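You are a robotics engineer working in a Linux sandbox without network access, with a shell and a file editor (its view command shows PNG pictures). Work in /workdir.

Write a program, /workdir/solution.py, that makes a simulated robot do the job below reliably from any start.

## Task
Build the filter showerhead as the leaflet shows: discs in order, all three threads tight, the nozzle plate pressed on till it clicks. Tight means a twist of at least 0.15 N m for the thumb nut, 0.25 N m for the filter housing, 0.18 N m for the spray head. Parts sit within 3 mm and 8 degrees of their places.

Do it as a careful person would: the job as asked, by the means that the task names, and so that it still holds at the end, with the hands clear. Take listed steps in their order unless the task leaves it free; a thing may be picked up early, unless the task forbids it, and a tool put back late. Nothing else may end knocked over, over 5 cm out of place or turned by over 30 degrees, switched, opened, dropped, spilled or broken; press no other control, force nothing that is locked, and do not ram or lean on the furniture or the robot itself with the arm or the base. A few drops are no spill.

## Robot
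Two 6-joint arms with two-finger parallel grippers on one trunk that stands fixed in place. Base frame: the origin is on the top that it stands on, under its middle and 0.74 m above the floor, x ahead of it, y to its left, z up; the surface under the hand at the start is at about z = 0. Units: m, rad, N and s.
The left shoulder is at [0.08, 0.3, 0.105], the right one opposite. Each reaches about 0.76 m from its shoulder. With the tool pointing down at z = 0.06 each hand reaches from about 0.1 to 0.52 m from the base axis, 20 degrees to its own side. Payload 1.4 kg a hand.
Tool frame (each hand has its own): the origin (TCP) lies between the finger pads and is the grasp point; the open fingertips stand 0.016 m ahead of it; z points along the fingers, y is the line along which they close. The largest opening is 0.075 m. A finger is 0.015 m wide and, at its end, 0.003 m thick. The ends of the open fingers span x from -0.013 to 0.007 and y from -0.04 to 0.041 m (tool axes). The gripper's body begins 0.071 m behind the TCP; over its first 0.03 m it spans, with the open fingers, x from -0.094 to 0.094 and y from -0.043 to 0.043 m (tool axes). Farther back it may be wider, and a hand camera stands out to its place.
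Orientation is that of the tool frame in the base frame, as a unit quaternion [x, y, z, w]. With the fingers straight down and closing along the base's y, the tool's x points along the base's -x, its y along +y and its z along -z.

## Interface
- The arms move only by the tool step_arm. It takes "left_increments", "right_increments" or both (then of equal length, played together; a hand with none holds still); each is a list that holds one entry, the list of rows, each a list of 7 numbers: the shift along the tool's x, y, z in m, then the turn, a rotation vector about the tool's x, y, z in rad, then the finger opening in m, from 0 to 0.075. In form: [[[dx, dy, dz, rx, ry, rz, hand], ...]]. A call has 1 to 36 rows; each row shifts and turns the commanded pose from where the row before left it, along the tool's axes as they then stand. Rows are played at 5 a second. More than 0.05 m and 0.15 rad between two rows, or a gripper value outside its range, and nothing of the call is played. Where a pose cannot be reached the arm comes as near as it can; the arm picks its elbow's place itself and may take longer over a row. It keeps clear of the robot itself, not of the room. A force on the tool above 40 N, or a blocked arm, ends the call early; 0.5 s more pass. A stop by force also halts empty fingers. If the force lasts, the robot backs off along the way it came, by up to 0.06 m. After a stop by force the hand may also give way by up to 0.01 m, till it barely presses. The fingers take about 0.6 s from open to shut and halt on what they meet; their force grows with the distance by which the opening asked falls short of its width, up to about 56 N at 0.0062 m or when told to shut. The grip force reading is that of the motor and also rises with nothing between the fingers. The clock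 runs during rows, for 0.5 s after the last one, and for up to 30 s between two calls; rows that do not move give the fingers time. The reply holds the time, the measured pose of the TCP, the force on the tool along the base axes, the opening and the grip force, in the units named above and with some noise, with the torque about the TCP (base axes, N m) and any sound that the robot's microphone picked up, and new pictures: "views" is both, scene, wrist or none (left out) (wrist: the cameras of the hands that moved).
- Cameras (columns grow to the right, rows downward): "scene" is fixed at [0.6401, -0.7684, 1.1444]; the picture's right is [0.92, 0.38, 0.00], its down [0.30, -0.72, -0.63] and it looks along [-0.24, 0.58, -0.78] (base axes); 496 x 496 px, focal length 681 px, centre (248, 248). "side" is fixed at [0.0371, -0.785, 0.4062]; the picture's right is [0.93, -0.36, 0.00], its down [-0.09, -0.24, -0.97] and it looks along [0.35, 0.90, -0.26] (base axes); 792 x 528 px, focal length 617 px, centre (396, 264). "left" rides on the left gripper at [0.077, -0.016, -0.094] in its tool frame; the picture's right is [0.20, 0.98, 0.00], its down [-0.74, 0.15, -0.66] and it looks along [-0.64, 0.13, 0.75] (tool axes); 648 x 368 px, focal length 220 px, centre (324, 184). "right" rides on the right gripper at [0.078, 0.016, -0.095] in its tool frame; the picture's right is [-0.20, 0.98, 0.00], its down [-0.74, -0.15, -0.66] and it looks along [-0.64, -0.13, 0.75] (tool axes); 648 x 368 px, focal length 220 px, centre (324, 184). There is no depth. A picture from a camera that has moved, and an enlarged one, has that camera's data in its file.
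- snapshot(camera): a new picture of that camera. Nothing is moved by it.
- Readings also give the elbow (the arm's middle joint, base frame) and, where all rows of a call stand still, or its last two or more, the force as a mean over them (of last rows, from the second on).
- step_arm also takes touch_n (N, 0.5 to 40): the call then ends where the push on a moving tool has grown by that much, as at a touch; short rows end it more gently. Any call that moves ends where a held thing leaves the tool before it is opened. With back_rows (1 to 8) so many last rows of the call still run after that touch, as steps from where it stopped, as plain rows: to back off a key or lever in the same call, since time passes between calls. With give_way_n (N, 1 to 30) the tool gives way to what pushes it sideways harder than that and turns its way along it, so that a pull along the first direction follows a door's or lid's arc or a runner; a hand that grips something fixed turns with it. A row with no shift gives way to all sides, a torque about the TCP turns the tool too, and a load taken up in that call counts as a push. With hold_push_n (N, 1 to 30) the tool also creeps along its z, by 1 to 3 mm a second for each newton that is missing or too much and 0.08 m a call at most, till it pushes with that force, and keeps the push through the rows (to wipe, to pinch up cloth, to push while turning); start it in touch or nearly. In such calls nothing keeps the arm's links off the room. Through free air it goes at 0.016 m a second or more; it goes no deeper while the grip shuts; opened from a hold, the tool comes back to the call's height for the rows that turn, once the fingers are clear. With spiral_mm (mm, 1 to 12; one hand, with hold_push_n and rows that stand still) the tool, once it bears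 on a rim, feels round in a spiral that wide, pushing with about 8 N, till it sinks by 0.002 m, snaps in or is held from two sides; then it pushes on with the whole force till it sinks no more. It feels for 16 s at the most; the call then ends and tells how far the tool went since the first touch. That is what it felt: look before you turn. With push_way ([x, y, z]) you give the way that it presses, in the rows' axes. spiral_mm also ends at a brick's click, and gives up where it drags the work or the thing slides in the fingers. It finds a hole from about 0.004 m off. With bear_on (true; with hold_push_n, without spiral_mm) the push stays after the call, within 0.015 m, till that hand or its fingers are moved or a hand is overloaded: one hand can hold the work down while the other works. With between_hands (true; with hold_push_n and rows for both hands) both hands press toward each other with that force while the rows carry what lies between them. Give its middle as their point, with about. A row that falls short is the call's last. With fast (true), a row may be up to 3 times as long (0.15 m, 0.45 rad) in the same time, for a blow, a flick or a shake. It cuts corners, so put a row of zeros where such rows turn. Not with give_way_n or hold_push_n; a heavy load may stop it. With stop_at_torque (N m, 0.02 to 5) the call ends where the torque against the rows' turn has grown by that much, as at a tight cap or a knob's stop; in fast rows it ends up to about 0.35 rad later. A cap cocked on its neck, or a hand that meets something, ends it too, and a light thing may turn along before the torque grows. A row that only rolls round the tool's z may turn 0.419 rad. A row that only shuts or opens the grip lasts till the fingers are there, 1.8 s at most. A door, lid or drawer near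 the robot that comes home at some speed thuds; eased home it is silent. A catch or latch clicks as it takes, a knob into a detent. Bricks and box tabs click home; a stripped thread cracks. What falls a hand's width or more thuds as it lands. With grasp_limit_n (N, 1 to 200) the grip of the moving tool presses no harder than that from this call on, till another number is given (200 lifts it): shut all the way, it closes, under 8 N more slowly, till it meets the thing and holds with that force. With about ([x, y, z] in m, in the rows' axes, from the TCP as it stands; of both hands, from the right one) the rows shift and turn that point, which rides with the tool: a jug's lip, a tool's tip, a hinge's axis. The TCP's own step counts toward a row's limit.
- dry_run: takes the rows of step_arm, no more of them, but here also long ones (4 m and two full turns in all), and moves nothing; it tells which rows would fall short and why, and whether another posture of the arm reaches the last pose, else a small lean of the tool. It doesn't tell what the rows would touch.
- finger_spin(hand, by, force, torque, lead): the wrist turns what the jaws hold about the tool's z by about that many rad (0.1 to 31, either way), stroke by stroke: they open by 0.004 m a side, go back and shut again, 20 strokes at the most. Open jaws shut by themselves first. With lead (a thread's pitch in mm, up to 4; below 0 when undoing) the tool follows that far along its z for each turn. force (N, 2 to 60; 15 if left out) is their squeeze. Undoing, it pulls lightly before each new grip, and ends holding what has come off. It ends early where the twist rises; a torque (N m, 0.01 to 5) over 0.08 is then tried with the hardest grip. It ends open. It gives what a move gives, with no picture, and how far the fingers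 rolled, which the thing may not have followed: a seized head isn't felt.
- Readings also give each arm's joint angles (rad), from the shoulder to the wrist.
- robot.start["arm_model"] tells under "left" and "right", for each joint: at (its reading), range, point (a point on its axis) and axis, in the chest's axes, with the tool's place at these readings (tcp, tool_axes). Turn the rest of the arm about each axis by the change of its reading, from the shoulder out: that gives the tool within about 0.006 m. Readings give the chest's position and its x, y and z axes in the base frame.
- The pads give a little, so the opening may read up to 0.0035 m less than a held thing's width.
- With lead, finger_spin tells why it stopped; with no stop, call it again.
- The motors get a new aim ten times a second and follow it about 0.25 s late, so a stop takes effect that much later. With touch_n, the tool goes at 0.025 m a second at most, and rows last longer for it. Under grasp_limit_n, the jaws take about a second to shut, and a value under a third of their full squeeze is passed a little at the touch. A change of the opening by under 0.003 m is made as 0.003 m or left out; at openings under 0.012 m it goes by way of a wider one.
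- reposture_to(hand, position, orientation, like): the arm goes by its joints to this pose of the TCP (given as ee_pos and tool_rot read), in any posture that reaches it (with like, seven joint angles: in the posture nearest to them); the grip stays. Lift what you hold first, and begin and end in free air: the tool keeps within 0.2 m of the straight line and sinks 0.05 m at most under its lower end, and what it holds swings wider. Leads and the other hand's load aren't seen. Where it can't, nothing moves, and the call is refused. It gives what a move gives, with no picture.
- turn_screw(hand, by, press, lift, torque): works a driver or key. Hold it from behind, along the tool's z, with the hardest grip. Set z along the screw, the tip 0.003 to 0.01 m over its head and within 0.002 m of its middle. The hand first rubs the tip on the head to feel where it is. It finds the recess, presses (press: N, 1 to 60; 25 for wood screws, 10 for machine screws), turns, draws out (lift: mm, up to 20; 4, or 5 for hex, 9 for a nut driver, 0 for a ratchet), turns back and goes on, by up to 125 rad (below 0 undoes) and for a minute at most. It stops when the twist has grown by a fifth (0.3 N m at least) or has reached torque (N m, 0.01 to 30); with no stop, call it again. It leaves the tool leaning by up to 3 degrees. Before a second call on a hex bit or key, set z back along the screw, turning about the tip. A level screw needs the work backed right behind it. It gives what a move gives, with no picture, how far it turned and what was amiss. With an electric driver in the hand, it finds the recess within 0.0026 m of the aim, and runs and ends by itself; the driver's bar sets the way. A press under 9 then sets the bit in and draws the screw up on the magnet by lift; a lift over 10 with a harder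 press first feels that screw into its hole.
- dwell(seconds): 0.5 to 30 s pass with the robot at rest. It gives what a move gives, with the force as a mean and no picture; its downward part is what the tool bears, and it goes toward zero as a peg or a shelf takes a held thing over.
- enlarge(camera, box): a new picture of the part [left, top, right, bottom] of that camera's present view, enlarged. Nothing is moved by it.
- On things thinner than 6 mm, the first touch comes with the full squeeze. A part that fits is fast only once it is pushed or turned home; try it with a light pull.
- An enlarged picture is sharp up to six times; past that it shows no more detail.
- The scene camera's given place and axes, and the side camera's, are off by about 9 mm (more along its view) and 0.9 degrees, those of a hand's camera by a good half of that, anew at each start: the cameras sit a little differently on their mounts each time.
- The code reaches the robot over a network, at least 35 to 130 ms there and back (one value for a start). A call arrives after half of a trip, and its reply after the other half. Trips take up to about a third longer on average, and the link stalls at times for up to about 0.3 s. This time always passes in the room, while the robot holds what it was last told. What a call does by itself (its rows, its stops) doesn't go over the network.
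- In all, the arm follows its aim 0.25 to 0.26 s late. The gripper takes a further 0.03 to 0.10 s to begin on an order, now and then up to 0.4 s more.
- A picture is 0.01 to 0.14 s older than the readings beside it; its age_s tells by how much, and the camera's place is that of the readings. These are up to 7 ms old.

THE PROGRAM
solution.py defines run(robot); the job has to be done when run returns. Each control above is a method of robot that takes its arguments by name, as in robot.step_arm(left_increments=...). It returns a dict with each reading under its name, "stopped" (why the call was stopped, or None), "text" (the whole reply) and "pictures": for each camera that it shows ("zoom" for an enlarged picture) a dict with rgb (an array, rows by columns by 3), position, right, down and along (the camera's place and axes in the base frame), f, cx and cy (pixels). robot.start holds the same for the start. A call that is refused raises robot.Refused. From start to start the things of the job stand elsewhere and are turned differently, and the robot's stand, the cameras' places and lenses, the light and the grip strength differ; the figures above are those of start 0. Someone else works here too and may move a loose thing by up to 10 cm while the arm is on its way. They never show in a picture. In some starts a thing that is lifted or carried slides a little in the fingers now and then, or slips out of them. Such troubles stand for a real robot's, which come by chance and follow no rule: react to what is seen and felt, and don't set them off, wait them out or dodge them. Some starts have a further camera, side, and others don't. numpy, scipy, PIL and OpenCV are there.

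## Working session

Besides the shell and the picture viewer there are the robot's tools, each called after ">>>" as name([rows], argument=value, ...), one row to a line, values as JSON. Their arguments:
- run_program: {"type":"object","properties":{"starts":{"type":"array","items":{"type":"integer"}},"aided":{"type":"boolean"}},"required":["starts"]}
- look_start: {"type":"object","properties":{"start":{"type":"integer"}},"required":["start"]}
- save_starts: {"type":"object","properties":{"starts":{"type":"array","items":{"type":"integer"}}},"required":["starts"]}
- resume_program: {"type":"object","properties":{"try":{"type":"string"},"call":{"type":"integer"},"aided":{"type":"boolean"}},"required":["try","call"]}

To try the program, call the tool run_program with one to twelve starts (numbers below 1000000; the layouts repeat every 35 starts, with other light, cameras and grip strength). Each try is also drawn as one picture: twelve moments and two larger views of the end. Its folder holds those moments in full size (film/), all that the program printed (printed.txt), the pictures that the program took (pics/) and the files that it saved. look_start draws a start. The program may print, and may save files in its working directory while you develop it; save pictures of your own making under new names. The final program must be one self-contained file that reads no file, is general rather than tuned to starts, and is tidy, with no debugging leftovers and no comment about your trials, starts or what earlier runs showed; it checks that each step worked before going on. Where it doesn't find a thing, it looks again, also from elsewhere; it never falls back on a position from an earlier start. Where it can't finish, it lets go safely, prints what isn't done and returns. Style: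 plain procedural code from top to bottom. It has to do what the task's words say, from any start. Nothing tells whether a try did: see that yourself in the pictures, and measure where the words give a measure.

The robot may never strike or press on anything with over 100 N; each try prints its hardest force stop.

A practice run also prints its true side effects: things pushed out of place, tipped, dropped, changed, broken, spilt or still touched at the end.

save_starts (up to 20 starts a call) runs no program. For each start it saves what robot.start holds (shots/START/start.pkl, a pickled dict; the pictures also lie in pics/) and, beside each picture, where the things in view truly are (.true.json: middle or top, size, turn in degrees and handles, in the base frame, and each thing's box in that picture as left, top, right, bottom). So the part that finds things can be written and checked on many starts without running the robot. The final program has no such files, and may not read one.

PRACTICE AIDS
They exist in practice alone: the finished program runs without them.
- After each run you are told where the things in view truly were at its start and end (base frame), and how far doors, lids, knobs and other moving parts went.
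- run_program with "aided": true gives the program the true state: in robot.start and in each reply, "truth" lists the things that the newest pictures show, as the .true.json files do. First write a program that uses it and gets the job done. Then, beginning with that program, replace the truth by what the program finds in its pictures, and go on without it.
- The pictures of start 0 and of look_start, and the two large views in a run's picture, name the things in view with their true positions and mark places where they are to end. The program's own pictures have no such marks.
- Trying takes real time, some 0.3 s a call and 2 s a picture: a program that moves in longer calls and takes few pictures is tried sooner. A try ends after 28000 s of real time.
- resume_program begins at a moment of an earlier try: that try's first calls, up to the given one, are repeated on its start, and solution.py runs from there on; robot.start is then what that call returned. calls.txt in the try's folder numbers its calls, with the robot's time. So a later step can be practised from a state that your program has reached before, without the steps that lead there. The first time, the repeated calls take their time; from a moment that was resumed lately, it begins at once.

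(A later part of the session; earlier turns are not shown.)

```bash
cd /workdir && cat src/c_plan.py src/d_see.py src/e_match.py
```

```text
# ---------------------------------------------------------------- keeping clear of things

def hand_balls(hand, gap):
    """Balls (x, y, z, radius) that cover the fingers, the gripper and its camera, in tool axes."""
    balls = []
    for s in (1, -1):
        for z, xs, out, radius in ((0.011, (0.002, -0.008), 0.0, 0.005), (-0.005, (0.001, -0.018), 0.004, 0.007),
                                   (-0.025, (-0.002, -0.02, -0.035), 0.008, 0.01),
                                   (-0.048, (-0.005, -0.03, -0.055, -0.078, -0.095), 0.011, 0.014)):
            balls += [(x, s * (gap / 2 + out), z, radius) for x in xs]
        balls += [(0.002, s * (gap / 2 + out), z, radius) for out, z, radius in ((0.003, 0.002, 0.006), (0.006, -0.014, 0.008), (0.013, -0.036, 0.01), (0.019, -0.05, 0.011), (0.01, -0.064, 0.011))]
    balls += [(x, y, -0.076, 0.019) for x in (-0.012, -0.047, -0.083) for y in (-0.027, 0, 0.027)]
    balls += [(-0.044, 0, z, 0.036) for z in (-0.1, -0.135, -0.17)]
    balls += [(x, -0.14 * SIDE[hand] * (x + 0.044), -0.105, radius)
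              for x, radius in ((0, 0.013), (0.025, 0.013), (0.05, 0.013), (0.085, 0.022))]
    return np.array(balls)


def arm_balls(hand, q, gap, carried=()):
    """Middles and radii of balls that cover an arm (the first ten), its hand and what it carries."""
    points, frames = chain(hand, true_joints(hand, q, errors[hand]))
    knee = points[2] + frames[2] @ [-0.06, 0, 0.03]
    arm = [points[1] + part * (points[2] - points[1]) for part in (0.3, 0.55, 0.8, 1)]
    arm += [knee + part * (points[3] - knee) for part in (0, 0.25, 0.5, 0.75, 1)]
    arm.append(points[4] + frames[3] @ [-0.06, 0, 0])
    balls = np.vstack([hand_balls(hand, gap), *carried])
    middles = np.concatenate([np.stack(arm, -2), points[6][..., None, :] + balls[:, :3] @ np.swapaxes(frames[5], -1, -2)], -2)
    return foot(hand) + errors[hand][FOOT] + (middles - foot(hand)) @ rot(errors[hand][LEAN]).T, np.r_[[0.045] * 9, 0.04, balls[:, 3]]


def post(p, radius, top, half=(0, 0), yaw=0.0):
    """An obstacle: a rectangle on the table, widened by a radius, up to a height."""
    return p[0], p[1], radius, top, *half, np.cos(yaw), np.sin(yaw)


def beside(points, posts):
    """How far points lie beside each post, seen from above."""
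    x, y = points[..., None, 0] - posts[:, 0], points[..., None, 1] - posts[:, 1]
    along, across = abs(x * posts[:, 6] + y * posts[:, 7]) - posts[:, 4], abs(y * posts[:, 6] - x * posts[:, 7]) - posts[:, 5]
    return np.hypot(np.maximum(along, 0), np.maximum(across, 0)) + np.minimum(np.maximum(along, across), 0) - posts[:, 2]


def obstacles(*ignored):
    plates = [post(foot(hand) + errors[hand][FOOT], 0, 0.022, (0.038, 0.102)) for hand in SIDE]
    return np.array(plates + [row for name, thing in things.items() if name not in ignored for row in thing["posts"]])


def rooms(hand, q, posts, gap, carried=(), floor=0.0):
    """The room between each ball of an arm and the floor, the posts and the robot; the fingertips may reach the floor."""
    middles, radii = arm_balls(hand, q, gap, carried)
    across = beside(middles, posts)
    above = middles[..., None, 2] - posts[:, 3]
    room = np.where((across > 0) & (above > 0), np.hypot(across, above), np.maximum(across, above)).min(-1)
    room = np.minimum(room, middles[..., 2] - floor + 0.01 * (radii < 0.009))
    others, sizes = arm_balls(OTHER[hand], joints(OTHER[hand]), opening[OTHER[hand]], load[OTHER[hand]])
    fixed = np.vstack([np.c_[others, sizes + 0.012], MAST, [(*foot(OTHER[hand])[:2], z, 0.07) for z in (0.02, 0.09)]])
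    room = np.minimum(room, (cdist(middles.reshape(-1, 3), fixed[:, :3]) - fixed[:, 3]).min(-1).reshape(room.shape))
    own = np.concatenate([middles[..., :3, :], np.broadcast_to(foot(hand) - [[0, 0, 0.08], [0, 0, 0.01]], q.shape[:-1] + (2, 3))], -2)
    room[..., 10:] = np.minimum(room[..., 10:], norm(middles[..., 10:, None, :] - own[..., None, :, :]).min(-1) - 0.06)
    return room - radii, radii < 0.009


def clearance(hand, q, posts, floor=0.0):
    return rooms(hand, q, posts, opening[hand], load[hand], floor)[0].min(-1)


def awkwardness(hand, p, axes, posts, gap):
    """How near joint ends and obstacles come along runs of tool poses: 0 if they are far, infinite if they are met."""
    q = joints_for(hand, p, np.broadcast_to(axes, p.shape + (3,)))
    ease = np.zeros(p.shape[:-2] + (3,))
    ease[..., 0] = slack(q).min(-1) / 0.25
    able = ease[..., 0] > 0.15
    if able.any():
        room, tips = rooms(hand, q[able], posts, gap)
        ease[able, 1:] = np.c_[room[..., ~tips].min((-1, -2)) / 0.02, room[..., tips].min((-1, -2)) / 0.008 + 0.2]
    return np.where(ease.min(-1) > 0.15, (np.maximum(1 - ease, 0) ** 2).sum(-1), np.inf)


def route(a, b, room):
    """Joint postures from a to b with free straight moves between them; None if none is found."""
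    ends = np.array([a, b])
    tight = room(ends) - 0.003

    def free(x, y):
        q = np.linspace(x, y, int(np.abs(y - x).max() / 0.04) + 3)
        need = np.minimum(0.025, (tight + 0.06 * np.abs(q[:, None] - ends).max(-1)).min(-1))
        return (room(q) > need).all()

    if free(a, b):
        return [a, b]
    dice, trees = np.random.RandomState(1), [[[a]], [[b]]]
    for count in range(900):
        tree, rest = trees[count % 2], trees[1 - count % 2]
        middle = a + (b - a) * dice.rand()
        wish = np.clip(middle + 0.4 * dice.rand() * (REST - middle) * [0, 1, 1, 1, 0, 0] + 0.4 * dice.randn(6), LOW + 0.08, HIGH - 0.08)
        branch = min(tree, key=lambda path: np.abs(path[-1] - wish).sum())
        q = branch[-1] + (wish - branch[-1]) * min(1, dice.choice([0.2, 0.6]) / np.abs(wish - branch[-1]).max())
        if not free(branch[-1], q):
            continue
        tree.append(branch + [q])
        meeting = min(rest, key=lambda path: np.abs(path[-1] - q).sum())
        if free(meeting[-1], q):
            path = (tree[-1] + meeting[::-1])[::1 - 2 * (count % 2)]
            short, i = [a], 0
            while i < len(path) - 1:
                i = next(j for j in range(len(path) - 1, i, -1) if j == i + 1 or free(path[i], path[j]))
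                short.append(path[i])
            return short
    return None


def travel(hand, q):
    """Takes an arm to a posture on a way that touches nothing."""
    for _ in range(3):
        posts = obstacles()
        corners = route(joints(hand), q, lambda x: clearance(hand, x, posts, 0.05))
        if corners is None:
            raise Trouble(f"no free way for the {hand} arm")
        path = []
        for a, b in zip(corners, corners[1:]):
            p, axes = forward(hand, np.linspace(a, b, 11))
            spin = norm(rotvec(np.swapaxes(axes[:-1], 1, 2) @ axes[1:])).max()
            count = int(10 * max(norm(np.diff(p, axis=0)).max() / 0.038, spin / 0.12, np.abs(b - a).max() / 1.5)) + 1
            part = np.r_[0.4, np.arange(1, count), count - 0.4, count] / count if count > 1 else np.array([0.5, 1])
            path += list(a + part[:, None] * (b - a))
        if follow(hand, path, rest=1) and np.abs(joints(hand) - q).max() < 0.05:
            return
        rebase(hand)
    raise Trouble(f"the {hand} arm was stopped on its way")


# ---------------------------------------------------------------- pictures

def camera_axes(picture):
    return Rotation.from_matrix(np.array([picture["right"], picture["down"], picture["along"]]).T).as_matrix()


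def camera_at(hand, p, axes, e=None):
    """The place and axes of a hand's camera for a tool pose."""
    e = errors[hand] if e is None else e
    offset, mounted = state["mount"][hand]
    return p + axes @ (offset + e[MOUNT]), axes @ rot(e[SKEW]) @ mounted


def view_of(hand, picture):
    """A hand camera's picture, with the joint readings at which it was taken."""
    return placed({"hand": hand, "q": joints(hand), "gap": width(hand), "other": (joints(OTHER[hand]), width(OTHER[hand])),
                   "rgb": np.asarray(picture["rgb"]),
                   "f": picture["f"], "c": np.array([picture["cx"], picture["cy"]]) - 0.5})


def placed(view):
    """Sets where the camera really was, by the present knowledge of the arm."""
    view["p"], view["R"] = camera_at(view["hand"], *true_pose(view["hand"], view["q"]))
    return view


def project(view, points):
    local = (points - view["p"]) @ view["R"]
    return view["c"] + view["f"] * local[..., :2] / np.maximum(local[..., 2:], 1e-3)


def rays(view, pixels):
    flat = (np.asarray(pixels) - view["c"]) / view["f"]
    return unit(np.concatenate([flat, np.ones(flat.shape[:-1] + (1,))], -1) @ view["R"].T)


def snapshot(hand):
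    return view_of(hand, command("snapshot", camera=hand)["pictures"][hand])


def close_up(hand, point, radius):
    """An enlarged picture of what lies within a radius of a point."""
    f, size = state["lens"][hand]
    p, axes = camera_at(hand, *pose(hand))
    local = (point - p) @ axes
    depth = max(local[2], 0.03)
    half = np.clip(f * radius * norm(local) / depth ** 2, size[1] / 12, size[1] / 2) * size / size[1]
    corner = np.clip(size / 2 + f * local[:2] / depth - half, 0, size - 2 * half)
    box = [int(v) for v in (*corner, *(corner + 2 * half))]
    return view_of(hand, command("enlarge", camera=hand, box=box)["pictures"]["zoom"])


def begin(robot):
    """Takes in the robot's first readings."""
    state.update(robot=robot, reply=robot.start, mount={}, lens={})
    for hand in SIDE:
        errors[hand], opening[hand], load[hand] = USUAL.copy(), WIDE, ()
        aim[hand] = p, axes = forward(hand, joints(hand))
        picture = robot.start["pictures"][hand]
        state["mount"][hand] = (np.array(picture["position"]) - p) @ axes, axes.T @ camera_axes(picture)
        state["lens"][hand] = picture["f"], np.array(np.shape(picture["rgb"])[1::-1])


# ---------------------------------------------------------------- matching outlines of round things

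def frame(axis):
    """Axes whose z is the given one."""
    x = unit(np.cross([0, 1, 0] if abs(axis[1]) < 0.9 else [1, 0, 0], axis))
    return np.array([x, np.cross(axis, x), axis]).T


def hidden(shape, points, eye):
    """Which points the round body with this profile (radius, height) hides from the eye."""
    a, b = shape[:-1], shape[1:]
    way, far = unit(eye - points), norm(eye - points)[:, None]
    x, y, z, dx, dy, dz = (column[:, None] for column in (*points.T, *way.T))
    flat = np.abs(b[:, 1] - a[:, 1]) < 1e-6
    with np.errstate(all="ignore"):
        t = (a[flat, 1] - z) / dz
        r = np.hypot(x + t * dx, y + t * dy)
        covered = ((t > 0.0007) & (t < far) & ((r - a[flat, 0]) * (r - b[flat, 0]) < 0)).any(1)
        a, b = a[~flat], b[~flat]
        slope = (b[:, 0] - a[:, 0]) / (b[:, 1] - a[:, 1])
        r, dr = a[:, 0] - 2e-5 + slope * (z - a[:, 1]), slope * dz
        square, linear = dx * dx + dy * dy - dr * dr, x * dx + y * dy - r * dr
        root = np.sqrt(linear * linear - square * (x * x + y * y - r * r))
        for t in ((root - linear) / square, (-root - linear) / square):
            covered |= ((t > 0.0007) & (t < far) & ((z + t * dz - a[:, 1]) * (z + t * dz - b[:, 1]) < 0)).any(1)
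    return covered


def outline(shape, eye, gap):
    """Points on the visible rims and flanks of a round body, and the way the line runs at each."""
    points, ways = [], []
    for i, (r, z, sharp) in enumerate(shape):
        if r > 0:
            angle = np.linspace(0, 2 * np.pi, max(16, int(2 * np.pi * r / gap)), endpoint=False)
            out = eye[0] * np.cos(angle) + eye[1] * np.sin(angle) - r
            facing = [dz * out > dr * (eye[2] - z) for dr, dz, _ in np.diff(shape[max(i - 1, 0):i + 2], axis=0)]
            angle = angle[(facing[0] != facing[-1]) | (sharp > 0)]
            points.append(np.c_[r * np.cos(angle), r * np.sin(angle), 0 * angle + z])
            ways.append(np.c_[-np.sin(angle), np.cos(angle), 0 * angle])
    for (r0, z0, _), (r1, z1, _) in zip(shape, shape[1:]):
        cosine = (r0 + (r1 - r0) * (eye[2] - z0) / (z1 - z0)) / norm(eye[:2]) if z1 - z0 > 0.0012 else 1
        if abs(cosine) < 1:
            count = max(2, int((z1 - z0) / gap))
            for angle in np.arctan2(eye[1], eye[0]) + np.array([1, -1]) * np.arccos(cosine):
                a, b = (np.array([r * np.cos(angle), r * np.sin(angle), z]) for r, z in ((r0, z0), (r1, z1)))
                points.append(a + (np.arange(count)[:, None] + 0.5) / count * (b - a))
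                ways.append(np.tile(unit(b - a), (count, 1)))
    points, ways = np.vstack(points), np.vstack(ways)
    seen = ~hidden(shape, points, eye)
    return points[seen], ways[seen]


def inside(view, pixels, border=3):
    return ((pixels > border) & (pixels < np.array(view["rgb"].shape[1::-1]) - 1 - border)).all(-1)


def behind_robot(view, points, trim):
    """Which points the robot, made a little thinner, hides from a view."""
    if "robot" not in view:
        hand = view["hand"]
        own = np.column_stack(arm_balls(hand, view["q"], view["gap"]))[np.r_[:10, 10 + np.flatnonzero(hand_balls(hand, WIDE)[:, 2] > -0.09)]]
        view["robot"] = np.vstack([own, np.column_stack(arm_balls(OTHER[hand], *view["other"])), MAST * [1, 1, 1, 0.8],
                                   [(*foot(h)[:2], z, 0.04) for h in SIDE for z in (0.045, 0.105)]]) - [*view["p"], 0]
    middles, radii = view["robot"][:, :3], view["robot"][:, 3] - trim
    along = unit(points - view["p"]) @ middles.T
    return ((along > 0) & (along < norm(points - view["p"])[..., None]) & (norm(middles) ** 2 - along ** 2 < radii ** 2)).any(-1)


def contour(view, shape, p, axis):
    """The outline of a round body at a pose: its points from p, and their normals in the picture."""
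    axes = frame(axis)
    eye = (view["p"] - p) @ axes
    if not inside(view, project(view, p + shape[:, 1:2] * axis), -view["f"] * 0.04 / norm(eye)).any():
        return np.zeros((0, 3)), np.zeros((0, 2))
    points, ways = outline(shape, eye, max(2.5 * norm(eye) / view["f"], 0.0006))
    points, ways = points @ axes.T, ways @ axes.T
    pixels = project(view, p + points)
    along = unit(project(view, p + points + 1e-4 * ways) - pixels)
    seen = inside(view, pixels) & ~behind_robot(view, p + points, 0.001)
    return points[seen], np.c_[along[:, 1], -along[:, 0]][seen]


def sample(image, pixels, how=cv2.INTER_LINEAR):
    grid = np.clip(pixels, -9, 9999).reshape(-1, pixels.shape[-2], 2).astype(np.float32)
    values = cv2.remap(image, grid, None, how, borderMode=cv2.BORDER_REPLICATE)
    return values.reshape(pixels.shape[:-1] + image.shape[2:])


def soft(view):
    if "soft" not in view:
        view["soft"] = cv2.GaussianBlur(np.sqrt(view["rgb"].astype(np.float32) / 255), (0, 0), 0.7)
    return view["soft"]


def best_shift(view, pixels, normals, reach):
    """The shift, of up to about so many pixels, that lays an outline best on edges that run its way."""
    if "grain" not in view:
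        x, y = (cv2.Sobel(soft(view), -1, k, 1 - k) / 8 for k in (1, 0))
        view["grain"] = np.dstack([(x * x - y * y).sum(-1), (2 * x * y).sum(-1)]) / ((x * x + y * y).sum(-1, keepdims=True) + 1e-4)
    grain = cv2.GaussianBlur(view["grain"], (0, 0), reach / 22)
    shifts = np.stack(np.meshgrid(*[np.linspace(-reach, reach, 31)] * 2), -1).reshape(-1, 2)
    doubled = np.c_[normals[:, 0] ** 2 - normals[:, 1] ** 2, 2 * normals[:, 0] * normals[:, 1]]
    scores = np.einsum("snk,nk->s", sample(grain, shifts[:, None] + pixels), doubled)
    return shifts[(scores * (1 - 0.25 * (norm(shifts) / reach) ** 2)).argmax()]


def edges(view, pixels, normals, reach):
    """The clearest edge near each pixel along its normal, and how much to trust it."""
    steps = np.arange(-reach - 1, reach + 1.01, 0.5)
    across = pixels[:, None] + steps[:, None] * normals[:, None]
    along = np.c_[-normals[:, 1], normals[:, 0]][:, None]
    strip = sum(sample(soft(view), across + k * along, cv2.INTER_CUBIC) for k in (-1.5, 0, 1.5)) / 3
    slope = norm(np.gradient(strip, 0.5, axis=1))
    peaks = (slope[:, 1:-1] >= slope[:, :-2]) & (slope[:, 1:-1] > slope[:, 2:])
    best = (peaks * np.sqrt(slope[:, 1:-1]) * np.exp(-0.5 * (steps[1:-1] / reach) ** 2)).argmax(1) + 1
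    a, b, c = (slope[np.arange(len(pixels)), best + k] for k in (-1, 0, 1))
    offset = np.where(peaks.any(1), steps[best] + 0.25 * (a - c) / np.minimum(a - 2 * b + c, -1e-9), 0)
    return pixels + offset[:, None] * normals, peaks.any(1) * np.clip(b / 0.03, 0, 1)
```

```bash
cd /workdir && cat src/f_colour.py src/g_calib.py src/h_find.py
```

```text
# ---------------------------------------------------------------- colours

# Lightness, redness and yellowness (see tint), and how much each may differ.
COLOURS = {"table": ((4.9, 0.015, 0.01), (0.45, 0.055, 0.05)), "pale": ((5.25, 0.16, 0.1), (0.35, 0.05, 0.045)),
           "black": ((3.75, 0.2, 0.15), (0.5, 0.15, 0.2)), "red": ((4.55, 0.9, 0.4), (0.45, 0.32, 0.15)),
           "orange": ((4.85, 0.58, 0.58), (0.35, 0.13, 0.13)), "yellow": ((4.9, 0.29, 0.85), (0.45, 0.1, 0.27)),
           "green": ((5.05, -0.01, 0.27), (0.45, 0.06, 0.09)), "blue": ((4.6, -0.33, -0.42), (0.5, 0.14, 0.14)),
           "wood": ((5.05, 0.29, 0.34), (0.4, 0.07, 0.09))}


def pixel_grid(view, step):
    rows, columns = view["rgb"].shape[:2]
    return np.stack(np.meshgrid(np.arange(step // 2, columns, step), np.arange(step // 2, rows, step)), -1)


def on_level(view, pixels, z):
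    """Where the rays through these pixels meet a level plane."""
    way = rays(view, pixels)
    return view["p"] + way * ((z - view["p"][2]) / np.minimum(way[..., 2:], -1e-3))


def open_view(view):
    """A mask of the pixels in which the robot itself does not show."""
    if "open" not in view:
        met = behind_robot(view, view["p"] + rays(view, pixel_grid(view, 4)), 0)
        view["open"] = cv2.resize(1 - met.astype(np.float32), view["rgb"].shape[1::-1]) > 0.9
    return view["open"]


def logs(view):
    r, g, b = np.moveaxis(np.log(cv2.GaussianBlur(view["rgb"].astype(np.float32), (0, 0), 0.7) + 10), -1, 0)
    return np.dstack([(r + g + b) / 3, r - g, g - b])


def find_cast(views):
    """A camera's colour cast, from the bluest part of the table."""
    some = np.vstack([logs(view)[4::8, 4::8][norm(on_level(view, pixel_grid(view, 8), 0)[..., :2] - [0.3, 0]) < 0.5] for view in views])
    some = some[some[:, 0] > 4.5]
    low, high = np.percentile(some[:, 1] + some[:, 2], [3, 25])
    state["cast", views[0]["hand"]] = np.median(some[abs(some[:, 1] + some[:, 2] - (low + high) / 2) < (high - low) / 2], 0) * [0, 1, 1]


def tint(view):
    """Each pixel's lightness, redness and yellowness as logarithms, the last two counted from the table's."""
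    if "tint" not in view:
        view["tint"] = (logs(view) - state["cast", view["hand"]]).astype(np.float32)
    return view["tint"]


def painted(view, colour):
    """For each pixel, how much it is of a colour and whether it can be seen at all."""
    if colour not in view:
        if colour == "edge":
            slope = np.sqrt(sum(cv2.Sobel(tint(view)[..., 0], -1, k, 1 - k) ** 2 for k in (0, 1)))
            like = cv2.GaussianBlur(np.clip(slope / 0.3 - 0.15, 0, 1), (0, 0), 1)
        else:
            if "odds" not in view:
                odds = {name: np.exp(-0.5 * norm((tint(view) - mean) / spread) ** 2) for name, (mean, spread) in COLOURS.items()}
                view["odds"] = {name: (odd / (0.1 + sum(odds.values()))).astype(np.float16) for name, odd in odds.items()}
            like = 1.1 * view["odds"][colour]
        view[colour] = np.pad(np.dstack([like * open_view(view), open_view(view)])[1:-1, 1:-1], [(1, 1), (1, 1), (0, 0)]).astype(np.float32)
    return view[colour]


def blobs(view):
    """The middles and colours of the round patches that the table surrounds."""
    t = tint(view)
    things = cv2.morphologyEx(((norm(t[..., 1:]) > 0.16) | (t[..., 0] < 4.2) | ~open_view(view)).astype(np.uint8),
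                              cv2.MORPH_OPEN, np.ones((3, 3), np.uint8))
    found = []
    for border in cv2.findContours(things, cv2.RETR_LIST, cv2.CHAIN_APPROX_NONE)[0]:
        pixels = border[:, 0]
        if len(pixels) < 20 or not inside(view, pixels, 1).all() or not open_view(view)[pixels[:, 1], pixels[:, 0]].all():
            continue
        (_, radius), middle = cv2.minEnclosingCircle(on_level(view, pixels, 0.007)[:, :2].astype(np.float32)), pixels.mean(0)
        area, hull = cv2.contourArea(border), cv2.contourArea(cv2.convexHull(border))
        ring = (middle + 0.7 * (pixels - middle)).astype(int)
        if 0.005 < radius < 0.05 and area > 0.9 * hull and things[ring[:, 1], ring[:, 0]].mean() > 0.8:
            found.append((middle, np.median(t[ring[:, 1], ring[:, 0]], 0)))
    return found


# ---------------------------------------------------------------- learning how the arms really stand

def tip_corners(gap):
    return np.array([[0.007, s * (gap / 2 + 0.0015), 0.016] for s in (1, -1)])


def find_tips(views):
    """The pixels of the two fingertips, which stay in place while the background changes."""
    grey = np.median([view["rgb"].mean(-1, dtype=np.float32) for view in views], 0).astype(np.float32)
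    fine = cv2.resize(grey, None, fx=5, fy=5, interpolation=cv2.INTER_CUBIC)
    dark = fine < (np.percentile(grey, 10) + np.percentile(grey, 50)) / 2
    labels = cv2.connectedComponents(dark.astype(np.uint8))[1]
    rows, columns = np.nonzero(labels == np.bincount(labels[dark]).argmax())
    p, axes = true_pose(views[0]["hand"], views[0]["q"])
    guesses = project(views[0], p + tip_corners(views[0]["gap"]) @ axes.T)[:, 0]
    tips = []
    for guess in guesses:
        side = (columns / 5 - guesses.mean()) * (guess - guesses.mean()) > 0
        top = np.sort(rows[side])[12]
        tips.append([columns[side & (rows < top + 9)].mean() / 5 - 0.4, top / 5 - 0.7])
    state["tips", views[0]["hand"]] = views[0], np.array(tips)


def softened(miss, scale):
    """Misses whose squares grow only slowly beyond a scale."""
    return np.sign(miss) * scale * np.sqrt(np.log1p((miss / scale) ** 2))


def cameras(views):
    return np.array([view["p"] for view in views]), np.array([view["R"] for view in views])


def calibrate(views, misses, more=()):
    """Finds the arms' errors, and more unknowns, that make the misses seen from these views least."""
    hands = np.array([view["hand"] for view in views])
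    q = np.array([view["q"] for view in views])

    def total(x):
        p, axes, rest = np.zeros((len(q), 3)), np.zeros((len(q), 3, 3)), [x[:48]]
        for hand, e in zip(SIDE, USUAL + SPREAD * x[:48].reshape(2, 24)):
            p[hands == hand], axes[hands == hand] = camera_at(hand, *true_pose(hand, q[hands == hand], e), e)
            view, tips = state["tips", hand]
            offset, mounted = camera_at(hand, np.zeros(3), np.eye(3), e)
            rest.append(6 * (project(dict(view, p=offset, R=mounted), tip_corners(view["gap"])) - tips).ravel())
        return np.concatenate([misses(x[48:], p, axes), *rest])

    x = least_squares(total, np.concatenate([(errors[hand] - USUAL) / SPREAD for hand in SIDE] + [more]), max_nfev=6).x
    errors.update(zip(SIDE, USUAL + SPREAD * x[:48].reshape(2, 24)))
    for view in views:
        placed(view)
    return x[48:]


def calibrate_roughly(views):
    """Makes the views agree on where the coloured patches lie, whatever they are."""
    calibrate(views, lambda *_: [])
    spots = [(i, np.r_[(pixel - view["c"]) / view["f"], 1], colour) for i, view in enumerate(views) for pixel, colour in blobs(view)]
    if len(spots) < 10:
        raise Trouble("too little is seen on the table")
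    index, ways, colours = (np.array(column) for column in zip(*spots))
    a, b = np.nonzero((index[:, None] < index) & (norm((colours[:, None] - colours) * [0.4, 1, 1]) < 0.25))

    def apart(p, axes):
        way = apply(axes[index], ways)
        ground = p[index] + way * (0.01 - p[index, 2:]) / np.minimum(way[:, 2:], -0.1)
        return (ground[a] - ground[b])[:, :2]

    for reach in (0.1, 0.04, 0.015):
        near = norm(apart(*cameras(views))) < reach
        a, b = a[near], b[near]
        calibrate(views, lambda _, p, axes: softened(apart(p, axes).ravel(), reach / 5) / 0.003)


# ---------------------------------------------------------------- measuring where things are

def refine(things, views, reaches=(3, 2, 1), arms=False):
    """Shifts and tilts things, each by about its play, till their outlines lie on the edges in the views.

    The reaches, in mm, say how far off an edge may be in each round. With arms, the arms' errors are learnt too."""
    first = np.array([[thing["p"], thing["axis"]] for thing in things])
    play = np.array([thing["play"] for thing in things])
    frames = np.array([frame(axis) for axis in first[:, 1]])
    x = np.zeros(5 * len(things))

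    def moves(x):
        x = x.reshape(-1, 5)
        return x[:, :3] * play[:, [0, 0, 1]], rot(apply(frames[:, :, :2], x[:, 3:] * play[:, 2:]))

    for reach in reaches:
        turns, found = moves(x)[1], []
        for k, thing in enumerate(things):
            for i, view in enumerate(views):
                points, normals = contour(view, thing["shape"], thing["p"], thing["axis"])
                if len(points) > 5:
                    pixels = max(1.5, reach / 1000 * view["f"] / norm(view["p"] - thing["p"]))
                    at = project(view, thing["p"] + points)
                    if pixels > 8:
                        edge, trust = edges(view, at + best_shift(view, at, normals, pixels), normals, 3 + pixels / 8)
                    else:
                        edge, trust = edges(view, at, normals, pixels)
                    weight = np.sqrt(trust * 10000 / view["f"] / (len(points) + 30))
                    found.append(np.c_[np.tile([k, i, view["f"], max(0.5, pixels / 4)], (len(points), 1)), points @ turns[k], normals, edge - view["c"], weight, trust])
        if not found:
            return np.zeros(len(things))
        found = np.vstack(found)
        (k, i), (f, scale), (weight, trust) = found[:, :2].T.astype(int), found[:, 2:4].T, found[:, 11:].T

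        def off_edge(x, p, axes):
            shifts, turns = moves(x)
            local = np.einsum("ni,nij->nj", (first[:, 0] + shifts)[k] + np.einsum("nij,nj->ni", turns[k], found[:, 4:7]) - p[i], axes[i])
            return ((f[:, None] * local[:, :2] / local[:, 2:] - found[:, 9:11]) * found[:, 7:9]).sum(1)

        def misses(x, p, axes):
            return np.r_[weight * softened(off_edge(x, p, axes), scale), x]

        x = calibrate(views, misses, x) if arms else least_squares(misses, x, args=cameras(views), max_nfev=8).x
        for thing, (p, axis), shift, turned in zip(things, first, *moves(x)):
            thing.update(p=p + shift, axis=turned @ axis)
    on_edge = trust * np.exp(-(off_edge(x, *cameras(views)) / (1.5 * scale)) ** 2)
    return np.bincount(k, on_edge, len(things)) / (np.bincount(k, minlength=len(things)) + 10)


# ---------------------------------------------------------------- finding things by their colours

def hoop(radius, z, count=12):
    angle = np.linspace(0, 2 * np.pi, count, endpoint=False) + 100 * radius
    return np.c_[radius * np.cos(angle), radius * np.sin(angle), np.full(count, z)] / 1000


def dots(xs, ys, z):
    return np.array([(x, y, z) for x in xs for y in ys]) / 1000


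def fringe(x, y, z):
    return np.vstack([dots((-x, x), (-0.7 * y, 0, 0.7 * y), z), dots((-0.8 * x, -0.3 * x, 0.3 * x, 0.8 * x), (-y, y), z)])


def patch(colour, radius, z, hole=True):
    """The marks of a round patch: its colour inside the rim, not outside or in its hole, and table around it."""
    return [(np.vstack([hoop(0.6 * radius, z, 6), hoop(0.85 * radius, z)]), colour, 0.8 if hole else 0.5),
            (hoop(1.2 * radius + 2, z), colour, -0.8), (hoop(2, z - 2, 3), colour, -0.3 if hole else 0.3),
            (hoop(1.2 * radius + 12, 0, 8), "table", 0.2)]


# What each kind of thing shows as it lies about: points (mm), their colour and their weight.
MARKS = {
    "pale": patch("pale", 23, 10), "copper": patch("yellow", 23, 13), "carbon": patch("black", 23, 13),
    "clay": patch("orange", 23, 13), "zeolite": patch("green", 23, 13), "nut": patch("blue", 14, 11),
    "plate": patch("pale", 29, 13, False), "head": patch("pale", 25, 62, False),
    "limiter": [(hoop(3, 14, 6), "yellow", 0.8), (hoop(13, 12, 6), "yellow", -1), (hoop(16, 5, 6), "table", 0.2)],
    "seal": [(hoop(27.5, 20, 24), "red", 1.3), (hoop(20, 20), "red", -1)],
    "washer": [(hoop(8.7, 20), "black", 1.5), (hoop(15, 20), "black", -1), (hoop(22, 8), "wood", 0.3)],
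    "board": [(np.vstack([fringe(66, 36, 8), dots((20,), (-20, 20), 8)]), "wood", 0.7), (fringe(75, 45, 8), "wood", -0.7),
              (hoop(27.5, 20) - [0.024, 0, 0], "red", 0.4)],
    "block": [(fringe(46, 36, 28), "wood", 0.5), (hoop(17, 74), "pale", 0.3),
              (np.vstack([fringe(47, 37, 15), dots((-65, -57, 57, 65), (-6, 6), 2)]), "table", -0.5),
              (np.vstack([dots((-63, 63), (-32, -22, 22, 32), 0), dots((-40, -15, 15, 40), (-52, 52), 10)]), "table", 0.7)],
    "housing": [(dots((-35, -15, 5, 25, 40), (-29, 29), 29), "edge", 0.5),
                (np.vstack([dots((-65, -48, 50), (-20, 20), 50), dots((-65, -48, 50), (0,), 58)]), "edge", 0.4),
                (np.vstack([dots((-61, -53, 49), (-14, 0, 14), 55), dots((58,), (0,), 36)]), "table", -0.7),
                (np.vstack([dots((-50, -20, 10, 40), (-43, 43), 29), dots((-15, 0, 15), (-10, 10), 40)]), "edge", -0.5),
                (np.vstack([dots((-50, -20, 10, 40), (-45, 45), 29), dots((63,), (-24, 24), 29)]), "table", 0.7)],
    "leaflet": [(np.vstack([dots(range(-195, 200, 39), (-95 + z / 2,), z) for z in (20, 100, 200)]), "pale", 0.3),
                (np.vstack([dots(range(-175, 180, 25), (-95 + z / 2,), z) for z in (45, 110, 175)]), "edge", 0.6),
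                (dots(range(-195, 200, 39), (-115,), 0), "table", 0.3), (dots((-225, 225), (-95, -80, -65), 0), "table", 0.3)],
}


def tipped(poses):
    """The axes of poses given as x, y, z, a tilt about x and y, and a turn about z."""
    return rot(poses[..., 3:] * [1, 1, 0]) @ turn(2, poses[..., 5])


def likeness(kind, views, poses):
    """How well a kind of thing at each of these poses explains the views; about 1 at best."""
    if len(poses) > 5000:
        return np.concatenate([likeness(kind, views, some) for some in np.array_split(poses, len(poses) // 5000 + 1)])
    score, axes = 0, np.swapaxes(tipped(poses), 1, 2)
    for points, colour, weight in MARKS[kind]:
        places = poses[:, None, :3] + points @ axes
        total = sum(sample(painted(view, colour), project(view, places)) for view in views)
        score = score + weight * (total[..., 0] / (total[..., 1] + 0.1)).mean(-1)
    return score


def improve(kind, views, start, spread, count=150):
    """The best pose near this one and its likeness, by ever closer trials."""
    dice, best = np.random.RandomState(0), start[None]
    for shrink in 0.7 ** np.arange(7):
        poses = np.vstack([best, best[dice.randint(len(best), size=count)] + shrink * dice.randn(count, 6) * spread])
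        scores = likeness(kind, views, poses)
        best = poses[np.argsort(-scores)[:count // 20]]
    return best[0], scores.max()


def candidates(kind, views, middle, reach, posts, count):
    """The likeliest poses for a kind of thing within reach of a point, clear of the posts."""
    size = norm(MARKS[kind][0][0][:, :2]).max()
    step, turns = np.clip(size / 4, 0.003, 0.04), 24 if size > 0.04 else 1
    places = np.stack(np.meshgrid(*[np.arange(-reach, reach, step)] * 2), -1).reshape(-1, 2)
    places = places[norm(places) < reach] + middle[:2]
    places = places[beside(places, posts).min(1) > min(size / 2, 0.015)]
    if not len(places):
        return []
    poses = np.vstack([np.c_[places, np.zeros((len(places), 3)), np.full(len(places), yaw)] for yaw in np.arange(turns) * 2 * np.pi / turns])
    scores, found = likeness(kind, views, poses), []
    for _ in range(min(count, len(poses))):
        best = poses[scores.argmax()]
        scores[(norm(poses[:, :2] - best[:2]) < 0.03) & (np.cos(poses[:, 5] - best[5]) > 0.7)] = -9
        found.append(improve(kind, views, best, np.array([step / 2, step / 2, 0, 0, 0, 0.15 * (turns > 1)])))
    return found
```

```bash
cd /workdir && cat src/i_parts.py src/j_take.py
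```

```text
# ---------------------------------------------------------------- the parts

def profile(*rows):
    """Radius and height (mm) along the side of a round body, and whether a rim shows there."""
    return np.array(rows, float) * [0.001, 0.001, 1]


def disc(hole, radius, height):
    return profile((hole, 0, 1), (radius, 0, 0), (radius, 0.3, 1), (radius, height - 0.7, 1), (radius - 0.7, height, 0),
                   (hole + 1.4, height, 0), (hole, height - 1.4, 1), (hole, 0, 0))


def band(inner, outer, height):
    return profile((inner, 0.5, 1), (inner + 0.5, 0, 0), (outer - 0.5, 0, 0), (outer, 0.5, 1), (outer, height - 0.5, 1),
                   (outer - 0.5, height, 0), (inner + 0.5, height, 0), (inner, height - 0.5, 1), (inner, 0.5, 0))


DISC, MESH = disc(5.6, 23, 13), disc(5.6, 23, 8)

# The marks by which each thing is found, and its shape.
KINDS = {
    "leaflet": ("leaflet", None), "board": ("board", None),
    "stand": ("block", profile((0, 52, 0), (31, 52, 1), (31, 60, 1), (24.3, 60, 0), (24.3, 73, 0), (23, 74, 1), (4.9, 74, 0),
                               (4.9, 154, 1), (4.5, 154, 0), (4.5, 165.5, 0), (4.1, 166, 0), (4.1, 168, 1), (0, 168, 0))),
    "copper disc": ("copper", DISC), "clay disc": ("clay", DISC), "zeolite disc": ("zeolite", DISC),
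    "carbon disc": ("carbon", DISC), "thumb nut": ("nut", disc(5.3, 14, 13)),
    "first mesh": ("pale", MESH), "second mesh": ("pale", MESH), "calcium disc": ("pale", DISC),
    "spray head": ("head", profile((0, 0, 0), (15.6, 0, 1), (15.6, 24.7, 0), (29, 43.5, 0), (29, 53.5, 1), (25, 53.5, 0),
                                   (25, 60.8, 0), (23.8, 62, 1), (0, 62, 0))),
    "nozzle plate": ("plate", profile((0, 0, 0), (29, 0, 1), (29, 10.5, 1), (27, 12.5, 0), (0, 12.5, 0))),
    "flow limiter": ("limiter", profile((0, 0, 0), (5.2, 0, 0), (6.5, 1, 1), (6.5, 18.5, 1), (5.2, 20, 1), (0, 20, 0))),
    "housing": ("housing", profile((0, 16, 0), (24.8, 16, 0), (24.8, 1.5, 0), (26.3, 0, 1), (29, 0, 1), (29, 16, 1), (28.4, 16, 0),
                                   (28.4, 110.5, 1), (28.4, 113.5, 1), (24, 116, 0), (10.4, 116, 0), (10.2, 131, 1),
                                   (8.4, 131, 0), (7, 129.6, 1), (7, 120, 0), (0, 120, 0))),
    "seal": ("seal", band(25, 29.4, 5)), "washer": ("washer", band(7.1, 10.4, 5)),
}


def thing_at(name, pose):
    """A thing lying at a pose of its marks; its play says how far it may be from there sideways, in height and in tilt."""
    axes = tipped(pose)
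    thing = {"name": name, "shape": KINDS[name][1], "p": pose[:3], "axis": axes[:, 2], "yaw": pose[5], "play": (0.01, 0.001, 0)}
    if name == "housing":
        thing.update(p=pose[:3] + axes @ [-0.0655, 0, 0.029], axis=axes[:, 0], play=(0.01, 0.002, 0.05))
    elif name in ("seal", "washer"):
        thing.update(p=pose[:3] + 0.0175 * axes[:, 2], play=(0.005, 0.003, 0.2))
    return thing


def middle_of(thing):
    return thing["p"] + (0 if thing["shape"] is None else thing["axis"] * thing["shape"][:, 1].max() / 2)


def note(thing):
    """Enters a thing, with the room that it takes, among those that are known."""
    name, p, yaw = thing["name"], thing["p"], thing["yaw"]
    if name == "leaflet":
        posts = [post(p + turn(2, yaw) @ [0, y, 0], 0, top, (0.215, 0.1 - top / 3), yaw) for y, top in ((0.012, 0.04), (0.02, 0.1), (0.03, 0.16), (0.04, 0.22), (0.05, 0.28))]
    elif name == "board":
        posts = [post(p, 0, 0.008, (0.07, 0.04), yaw), post(p + turn(2, yaw) @ [-0.024, 0, 0], 0, 0.014, (0.015, 0.034), yaw),
                 post(p + turn(2, yaw) @ [0.046, 0, 0], 0, 0.014, (0.006, 0.006), yaw)]
    elif name == "stand":
        posts = [post(p, 0, 0.031, (0.051, 0.041), yaw), post(p, 0, 0.006, (0.071, 0.012), yaw), post(p, 0.031, 0.075), post(p, 0.005, 0.168)]
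    elif name == "housing":
        yaw = np.arctan2(thing["axis"][1], thing["axis"][0])
        posts = [post(middle_of(thing), 0, top, (0.066, half), yaw) for half, top in ((0.029, 0.044), (0.02, 0.058))]
    else:
        radius, height = thing["shape"][:, :2].max(0)
        posts = [post(middle_of(thing), radius, p[2] + height + radius * norm(thing["axis"][:2]))]
    things[name] = dict(thing, posts=posts)


def spot(name, views, middle=np.array([0.35, 0.05]), reach=0.62):
    """The thing where it fits these views best, and how sure that is; 1 is a clear sight."""
    kind, shape = KINDS[name]
    posts = obstacles(*things) if kind in ("seal", "washer") else obstacles(name, "seal", "washer")
    best = None, 0
    for pose, like in candidates(kind, views, middle, reach, posts, 12 if kind in ("housing", "block") else 3):
        if kind in ("seal", "washer"):
            pose, like = improve(kind, views, pose, np.array([0.004, 0.004, 0.002, 0.3, 0.3, 0]), 400)
        thing = thing_at(name, pose)
        sure = like if shape is None else 0.6 * like + refine([thing], views, (5, 3, 2, 1))[0]
        if kind == "block":
            turns = np.c_[np.tile([*thing["p"], 0, 0], (60, 1)), np.radians(np.arange(0, 180, 3))]
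            thing["yaw"] = turns[likeness(kind, views, turns).argmax(), 5]
        if sure > best[1]:
            best = thing, sure
    return best


# ---------------------------------------------------------------- looking over the table

SURVEY = np.array([[-0.3, -0.3, 1.7, 1.3, 0.3, -1.1], [0, -0.3, 1.8, 1.2, 0.5, -1.7], [0.2, -0.2, 1.4, 1.4, 0.6, -1.9],
                   [1, -0.1, 1.7, 1.4, 1, -1.2], [1.1, -0.5, 1.9, 1.3, 0.4, -1.8], [0.4, -0.5, 1.8, 1.3, 0.2, -1.2],
                   [-0.2, -0.45, 1.8, 1.35, 0, 0], [-0.6, -0.4, 1.8, 1.3, -0.4, 1.4]])


def sweep(hand):
    """Pictures of the table from high postures."""
    views = []
    for q in SURVEY:
        travel(hand, q * [SIDE[hand], 1, 1, 1, SIDE[hand], SIDE[hand]])
        views.append(snapshot(hand))
    travel(hand, REST)
    return views


def identify(views):
    """Calibrates the arms on the views and finds everything in them."""
    calibrate_roughly(views)
    for name in KINDS:
        if name == "spray head":
            discs = [thing for thing in things.values() if thing["shape"] is not None]
            refine(discs, views, (3, 2, 1), arms=True)
            pale = sorted(discs[-3:], key=lambda thing: thing["p"][2] + thing["shape"][:, 1].max())
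            for thing, called in zip(pale, ("first mesh", "second mesh", "calcium disc")):
                thing.update(name=called, shape=KINDS[called][1], p=thing["p"] * [1, 1, 0])
            for thing in discs:
                note(thing)
        near = (things["board"]["p"], 0.08) if name in ("seal", "washer") else (np.array([0.35, 0.05]), 0.85 if name == "leaflet" else 0.62)
        thing, sure = spot(name, views, *near)
        thing["sure"] = sure
        note(thing)


def look_at(hand, point, tilt=0.3, distance=0.2, swing=0.0, slant=-0.25, more_posts=()):
    """Takes a hand's camera to where it sees a point about as asked; tells whether there is such a place.

    The swing is counted from the way the arm reaches out, the slant from the middle of the picture toward the fingers."""
    wishes = np.stack(np.meshgrid(np.arange(-1.8, 1.81, 0.15), np.arange(-0.6, 0.61, 0.15), (1, 1.2, 1.45)), -1).reshape(-1, 3)
    axes = tool_axes(bearing(hand, point) + swing + wishes[:, 0], tilt + wishes[:, 1])
    offset, camera = camera_at(hand, np.zeros(3), axes)
    q = joints_for(hand, point - offset - unit(camera @ [0, slant, 1]) * distance * wishes[:, 2:], axes)
    cost = norm(wishes * [1, 1.5, 1.5] - [0, 0, 1.5])
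    cost[(slack(q) < 0.08) | (clearance(hand, q, np.vstack([obstacles(), *more_posts]), 0.04) < 0.02)] = np.inf
    if np.isfinite(cost.min()):
        travel(hand, q[cost.argmin()])
    return np.isfinite(cost.min())


def survey():
    for hand in SIDE:
        follow(hand, np.linspace(joints(hand), REST, 9)[1:])
    views = []
    for hand in SIDE:
        views += sweep(hand)
        find_cast(views[-len(SURVEY):])
        find_tips(views[-len(SURVEY):])
    identify(views)
    rod = things["stand"]["p"] * [1, 1, 0] + [0, 0, 0.11]
    for hand in SIDE:
        for tilt, distance, swing, slant in ((0.6, 0.19, -0.9, -0.2), (0.85, 0.17, 0, 0), (0.6, 0.19, 0.9, -0.2)):
            if look_at(hand, rod, tilt, distance, swing, slant):
                views += [close_up(hand, rod, 0.075), snapshot(hand)]
        travel(hand, REST)
    firm = [things[name] for name in KINDS if name not in ("leaflet", "board", "housing", "seal", "washer")]
    for thing in firm:
        thing.update(p=thing["p"] * [1, 1, 0], play=(0.01, 0, 0))
    refine(firm, views, (14, 7, 3, 2, 1), arms=True)
    for thing in firm:
        note(thing)
    for name in ("board", "housing", "seal", "washer"):
        note(spot(name, views, middle_of(things[name]), 0.025)[0])
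    return views


# ---------------------------------------------------------------- taking a part

def fitting(seat, entry, tips, beyond, grip, tilts, wall=False):
    return {"seat": seat / 1000, "entry": entry / 1000, "tips": tips / 1000, "beyond": beyond / 1000, "grip": grip,
            "tilts": np.radians(tilts), "wall": wall}


# The parts in the leaflet's order. Heights (mm) of a part's foot where it ends up and where it first meets the tower; how far the
# fingertips stand over its foot and beyond its middle; the grip in N; the tilts of the hand that suit it.
PARTS = {
    "seal": fitting(60, 74, 0, 0, 12, (48, 44), wall=True),
    "first mesh": fitting(74, 168, 0.7, 0.5, 15, (42,)),
    "copper disc": fitting(82, 168, 1.5, 1, 15, (38, 42)),
    "calcium disc": fitting(95, 168, 1.5, 1, 15, (34, 38, 30, 42)),
    "carbon disc": fitting(108, 168, 1.5, 1, 15, (34, 38, 30, 42)),
    "clay disc": fitting(121, 168, 1.5, 1, 15, (34, 38, 30, 42)),
    "zeolite disc": fitting(134, 168, 1.5, 1, 15, (34, 38, 30, 42)),
    "second mesh": fitting(147, 168, 0.7, 0.5, 15, (34, 38, 30, 42)),
    "thumb nut": fitting(155, 168, 3.5, 1.5, 30, (38, 42, 34, 30)),
    "housing": fitting(65.2, 168, 70, 10, 30, (60, 66, 72, 78, 84, 90)),
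    "flow limiter": fitting(185, 196, 11.5, 1, 10, (42, 46, 38, 34, 30)),
    "washer": fitting(196.2, 205, 2, 0, 12, (42, 46, 50, 38, 34, 30), wall=True),
    "spray head": fitting(183, 205, 39, 4, 30, (50, 55, 45, 60, 40)),
    "nozzle plate": fitting(236.5, 245, 1.5, 1, 15, (42, 38, 34)),
}
CORNER = np.array([0.007, 0, 0.016])
HEADINGS = np.radians(np.arange(-180, 180, 6))
LIFTS = np.array([[0, 0, 0], [0, 0, 0.02], [0, 0, 0.045], [0, 0, 0.075]])


def size_of(name):
    """The radius and height of a part."""
    return KINDS[name][1][:, :2].max(0)


def span_of(name):
    """The width of what the fingers close on, and how far its middle lies beside the part's."""
    inner, outer = KINDS[name][1][0, 0], size_of(name)[0]
    return (outer - inner, (outer + inner) / 2) if PARTS[name]["wall"] else (2 * outer, 0)


def gap_for(name):
    return min(WIDE, span_of(name)[0] + (0.01 if PARTS[name]["wall"] else 0.016))


def tower_at(height):
    return np.array([*things["stand"]["p"][:2], height])


def hold_pose(name, p, axis, heading, tilt):
    """The tool pose that holds a part whose foot is at p."""
    axes = frame(axis) @ tool_axes(heading, tilt)
    ahead = apply(frame(axis) @ turn(2, heading), [PARTS[name]["beyond"], span_of(name)[1], PARTS[name]["tips"]])
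    return p + ahead - axes @ CORNER, axes


def around_tower(name):
    """The obstacles for a hand that works on the tower."""
    posts = obstacles(name)
    return posts[(norm(posts[:, :2] - tower_at(0)[:2]) > 0.01) | (posts[:, 4] > 0)]


def off_reach(hand, headings):
    """How far headings at the tower are from the way the arm reaches out to it."""
    return abs((headings - bearing(hand, tower_at(0)) + np.pi) % (2 * np.pi) - np.pi)


def best_at_tower(hand, name, tilt):
    """How awkward it is to put a part on the tower with this hand and tilt, and the best heading for it."""
    p, axes = hold_pose(name, tower_at(0), UP, HEADINGS, tilt)
    heights = np.linspace(PARTS[name]["seat"], max(PARTS[name]["entry"], 0.168) + 0.02, 4)
    cost = awkwardness(hand, p[:, None] + heights[:, None] * UP, axes[:, None], around_tower(name), gap_for(name))
    cost = cost + 0.2 * off_reach(hand, HEADINGS)
    return cost.min(), HEADINGS[cost.argmin()]


def best_on_table(hand, thing, tilt):
    """How awkward it is to take a thing where it lies with this hand and tilt, and the best heading for it."""
    name = thing["name"]
    p, axes = hold_pose(name, thing["p"], thing["axis"], HEADINGS, tilt)
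    roll = abs(axes[:, 2, 1])
    level = roll < 0.4
    cost = awkwardness(hand, p[level, None] + LIFTS, axes[level, None], obstacles(name), gap_for(name)) + 4 * roll[level]
    cost += 0.05 * (1 + unit(axes[level, :2, 0]) @ unit(thing["p"] - foot(hand))[:2])
    return cost.min(), HEADINGS[level][cost.argmin()]


def choose_grasp(thing, uses):
    """The cost, hand, tilt and heading of the best way to take a thing, among uses given as cost, hand and tilt."""
    best = np.inf, None, None, None
    for use, hand, tilt in sorted(uses):
        if use < best[0]:
            cost, heading = best_on_table(hand, thing, tilt)
            best = (use + cost, hand, tilt, heading) if use + cost < best[0] else best
    return best


def uses_at_tower(name):
    return [(best_at_tower(hand, name, tilt)[0] + 0.03 * rank, hand, tilt) for hand in SIDE for rank, tilt in enumerate(PARTS[name]["tilts"])]


def free_places(name):
    """A part as it would lie at various free places of the table."""
    places = np.stack(np.meshgrid(np.arange(0.2, 0.56, 0.02), np.arange(-0.36, 0.37, 0.02)), -1).reshape(-1, 2)
    room, laid = beside(places, obstacles(name)).min(1) - max(size_of(name) * [1, 0.5]), []
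    while room.max() > 0.015 and len(laid) < 120:
        place = places[room.argmax()]
        room[norm(places - place) < 0.07] = 0
        for yaw in np.radians(np.arange(-90, 91, 30)) if name == "housing" else (0,):
            thing = thing_at(name, np.array([*place, 0, 0, 0, yaw]))
            laid.append(thing if name == "housing" else dict(thing, p=thing["p"] * [1, 1, 0]))
    return laid


def choose_shift(thing, uses):
    """The cost, hand, tilt and heading of the best way to move a thing to an easier place, and the thing as it will lie there."""
    tilts = np.radians(np.arange(-20, 41, 10) + 90 * (thing["name"] == "housing"))
    picks = sorted((*best_on_table(hand, thing, tilt), hand, tilt) for hand in SIDE for tilt in tilts)[:4]
    best = np.inf, None, None, None, None
    for laid in free_places(thing["name"]):
        cost, hand, tilt, _ = choose_grasp(laid, [(cost, hand, tilt) for cost, _, hand, tilt in picks])
        if cost < best[0]:
            cost += choose_grasp(laid, [use for use in uses if use[0] + cost < best[0]])[0]
        if cost < best[0]:
            best = cost, hand, tilt, best_on_table(hand, thing, tilt)[1], laid
    return best


def seen_closely(hand, thing, reach):
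    """The thing as a close look from this hand shows it, or None if it is not within reach (mm) of its place."""
    view = close_up(hand, middle_of(thing), max(size_of(thing["name"]) * [1, 0.5]) + reach / 1000)
    seen = dict(thing, play=(reach / 2000, 0.003, thing["play"][2]))
    sure = refine([seen], [view], (reach, 4, 2, 1, 0.5))[0]
    trace("look", view, [seen], f"{thing['name']} {sure:.2f} {np.round((seen['p'] - thing['p']) * 1000, 1)} {np.round(seen['axis'], 2)}")
    return seen if sure > 0.3 else None


def holding(hand, name):
    span = span_of(name)[0]
    return max(span - 0.007, span / 3) < width(hand) < span + 0.003


def grip(hand, name):
    """Closes the fingers on a part and tells whether they hold it."""
    fingers(hand, 0, PARTS[name]["grip"])
    send(hand, still(hand, 3))
    return holding(hand, name)


def keep_in_hand(hand, thing):
    """Notes how a thing sits in a hand."""
    p, axes = pose(hand)
    held.update(thing, p=(thing["p"] - p) @ axes, axis=thing["axis"] @ axes)
    radius, height = size_of(thing["name"])
    load[hand] = [(*(held["p"] + along * held["axis"]), radius) for along in np.linspace(min(radius, height / 2), max(height - radius, height / 2), 3)]


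def in_hand(hand):
    p, axes = pose(hand)
    return dict(held, p=p + axes @ held["p"], axis=axes @ held["axis"])


def take(name, hand, tilt, heading):
    """Picks a part up; tells whether it was at its place and came along."""
    thing = things[name]
    opening[hand] = gap_for(name)
    p, axes = hold_pose(name, thing["p"], thing["axis"], heading, tilt)
    travel(hand, joints_for(hand, p + LIFTS[-1], axes))
    for reach, lift in ((12, size_of(name)[1] * abs(thing["axis"][2]) / 4 + 0.018), (5, 0)):
        thing = seen_closely(hand, thing, reach)
        if thing is None:
            glide(hand, p + LIFTS[-1], axes)
            return False
        p, axes = hold_pose(name, thing["p"], thing["axis"], heading, tilt)
        glide(hand, p + (lift + 0.002) * UP, axes, 0.01 if lift else 0.004)
        settle(hand, p + lift * UP, axes, 0.001 if lift else 0.0006, 5)
    gripped = grip(hand, name)
    print("  grip", status(hand))
    at, turned = pose(hand)
    keep_in_hand(hand, dict(thing, p=thing["p"] - ((middle_of(thing) - at) @ turned[:, 1] + span_of(name)[1]) * turned[:, 1]))
    if not gripped:
        let_go(hand)
    return glide(hand, p + LIFTS[-1], axes) and gripped


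def carry_pose(hand, goal, axes=None, axis=UP):
    """The tool pose, with about these axes, at which the held part has its foot at the goal and this axis."""
    axes = pose(hand)[1] if axes is None else axes
    lean = np.cross(axes @ held["axis"], axis)
    axes = rot(unit(lean) * np.arcsin(norm(lean))) @ axes
    return goal - axes @ held["p"], axes


def lay_down(hand, laid, tilt):
    """Puts the held part on the table, to lie as given."""
    axes = hold_pose(laid["name"], laid["p"], laid["axis"], best_on_table(hand, laid, tilt)[1], tilt)[1]
    p, axes = carry_pose(hand, laid["p"], axes, laid["axis"])
    travel(hand, joints_for(hand, p + LIFTS[-1], axes))
    glide(hand, p + 0.008 * UP, axes)
    settle(hand, p + 0.006 * UP, axes, 0.001, 3)
    glide(hand, p - 0.002 * UP, axes, 0.002, rest=1)
    let_go(hand)
    note(laid)
    glide(hand, p + LIFTS[-1], axes)


def let_go(hand):
    fingers(hand, gap_for(held["name"]))
    load[hand] = ()
```

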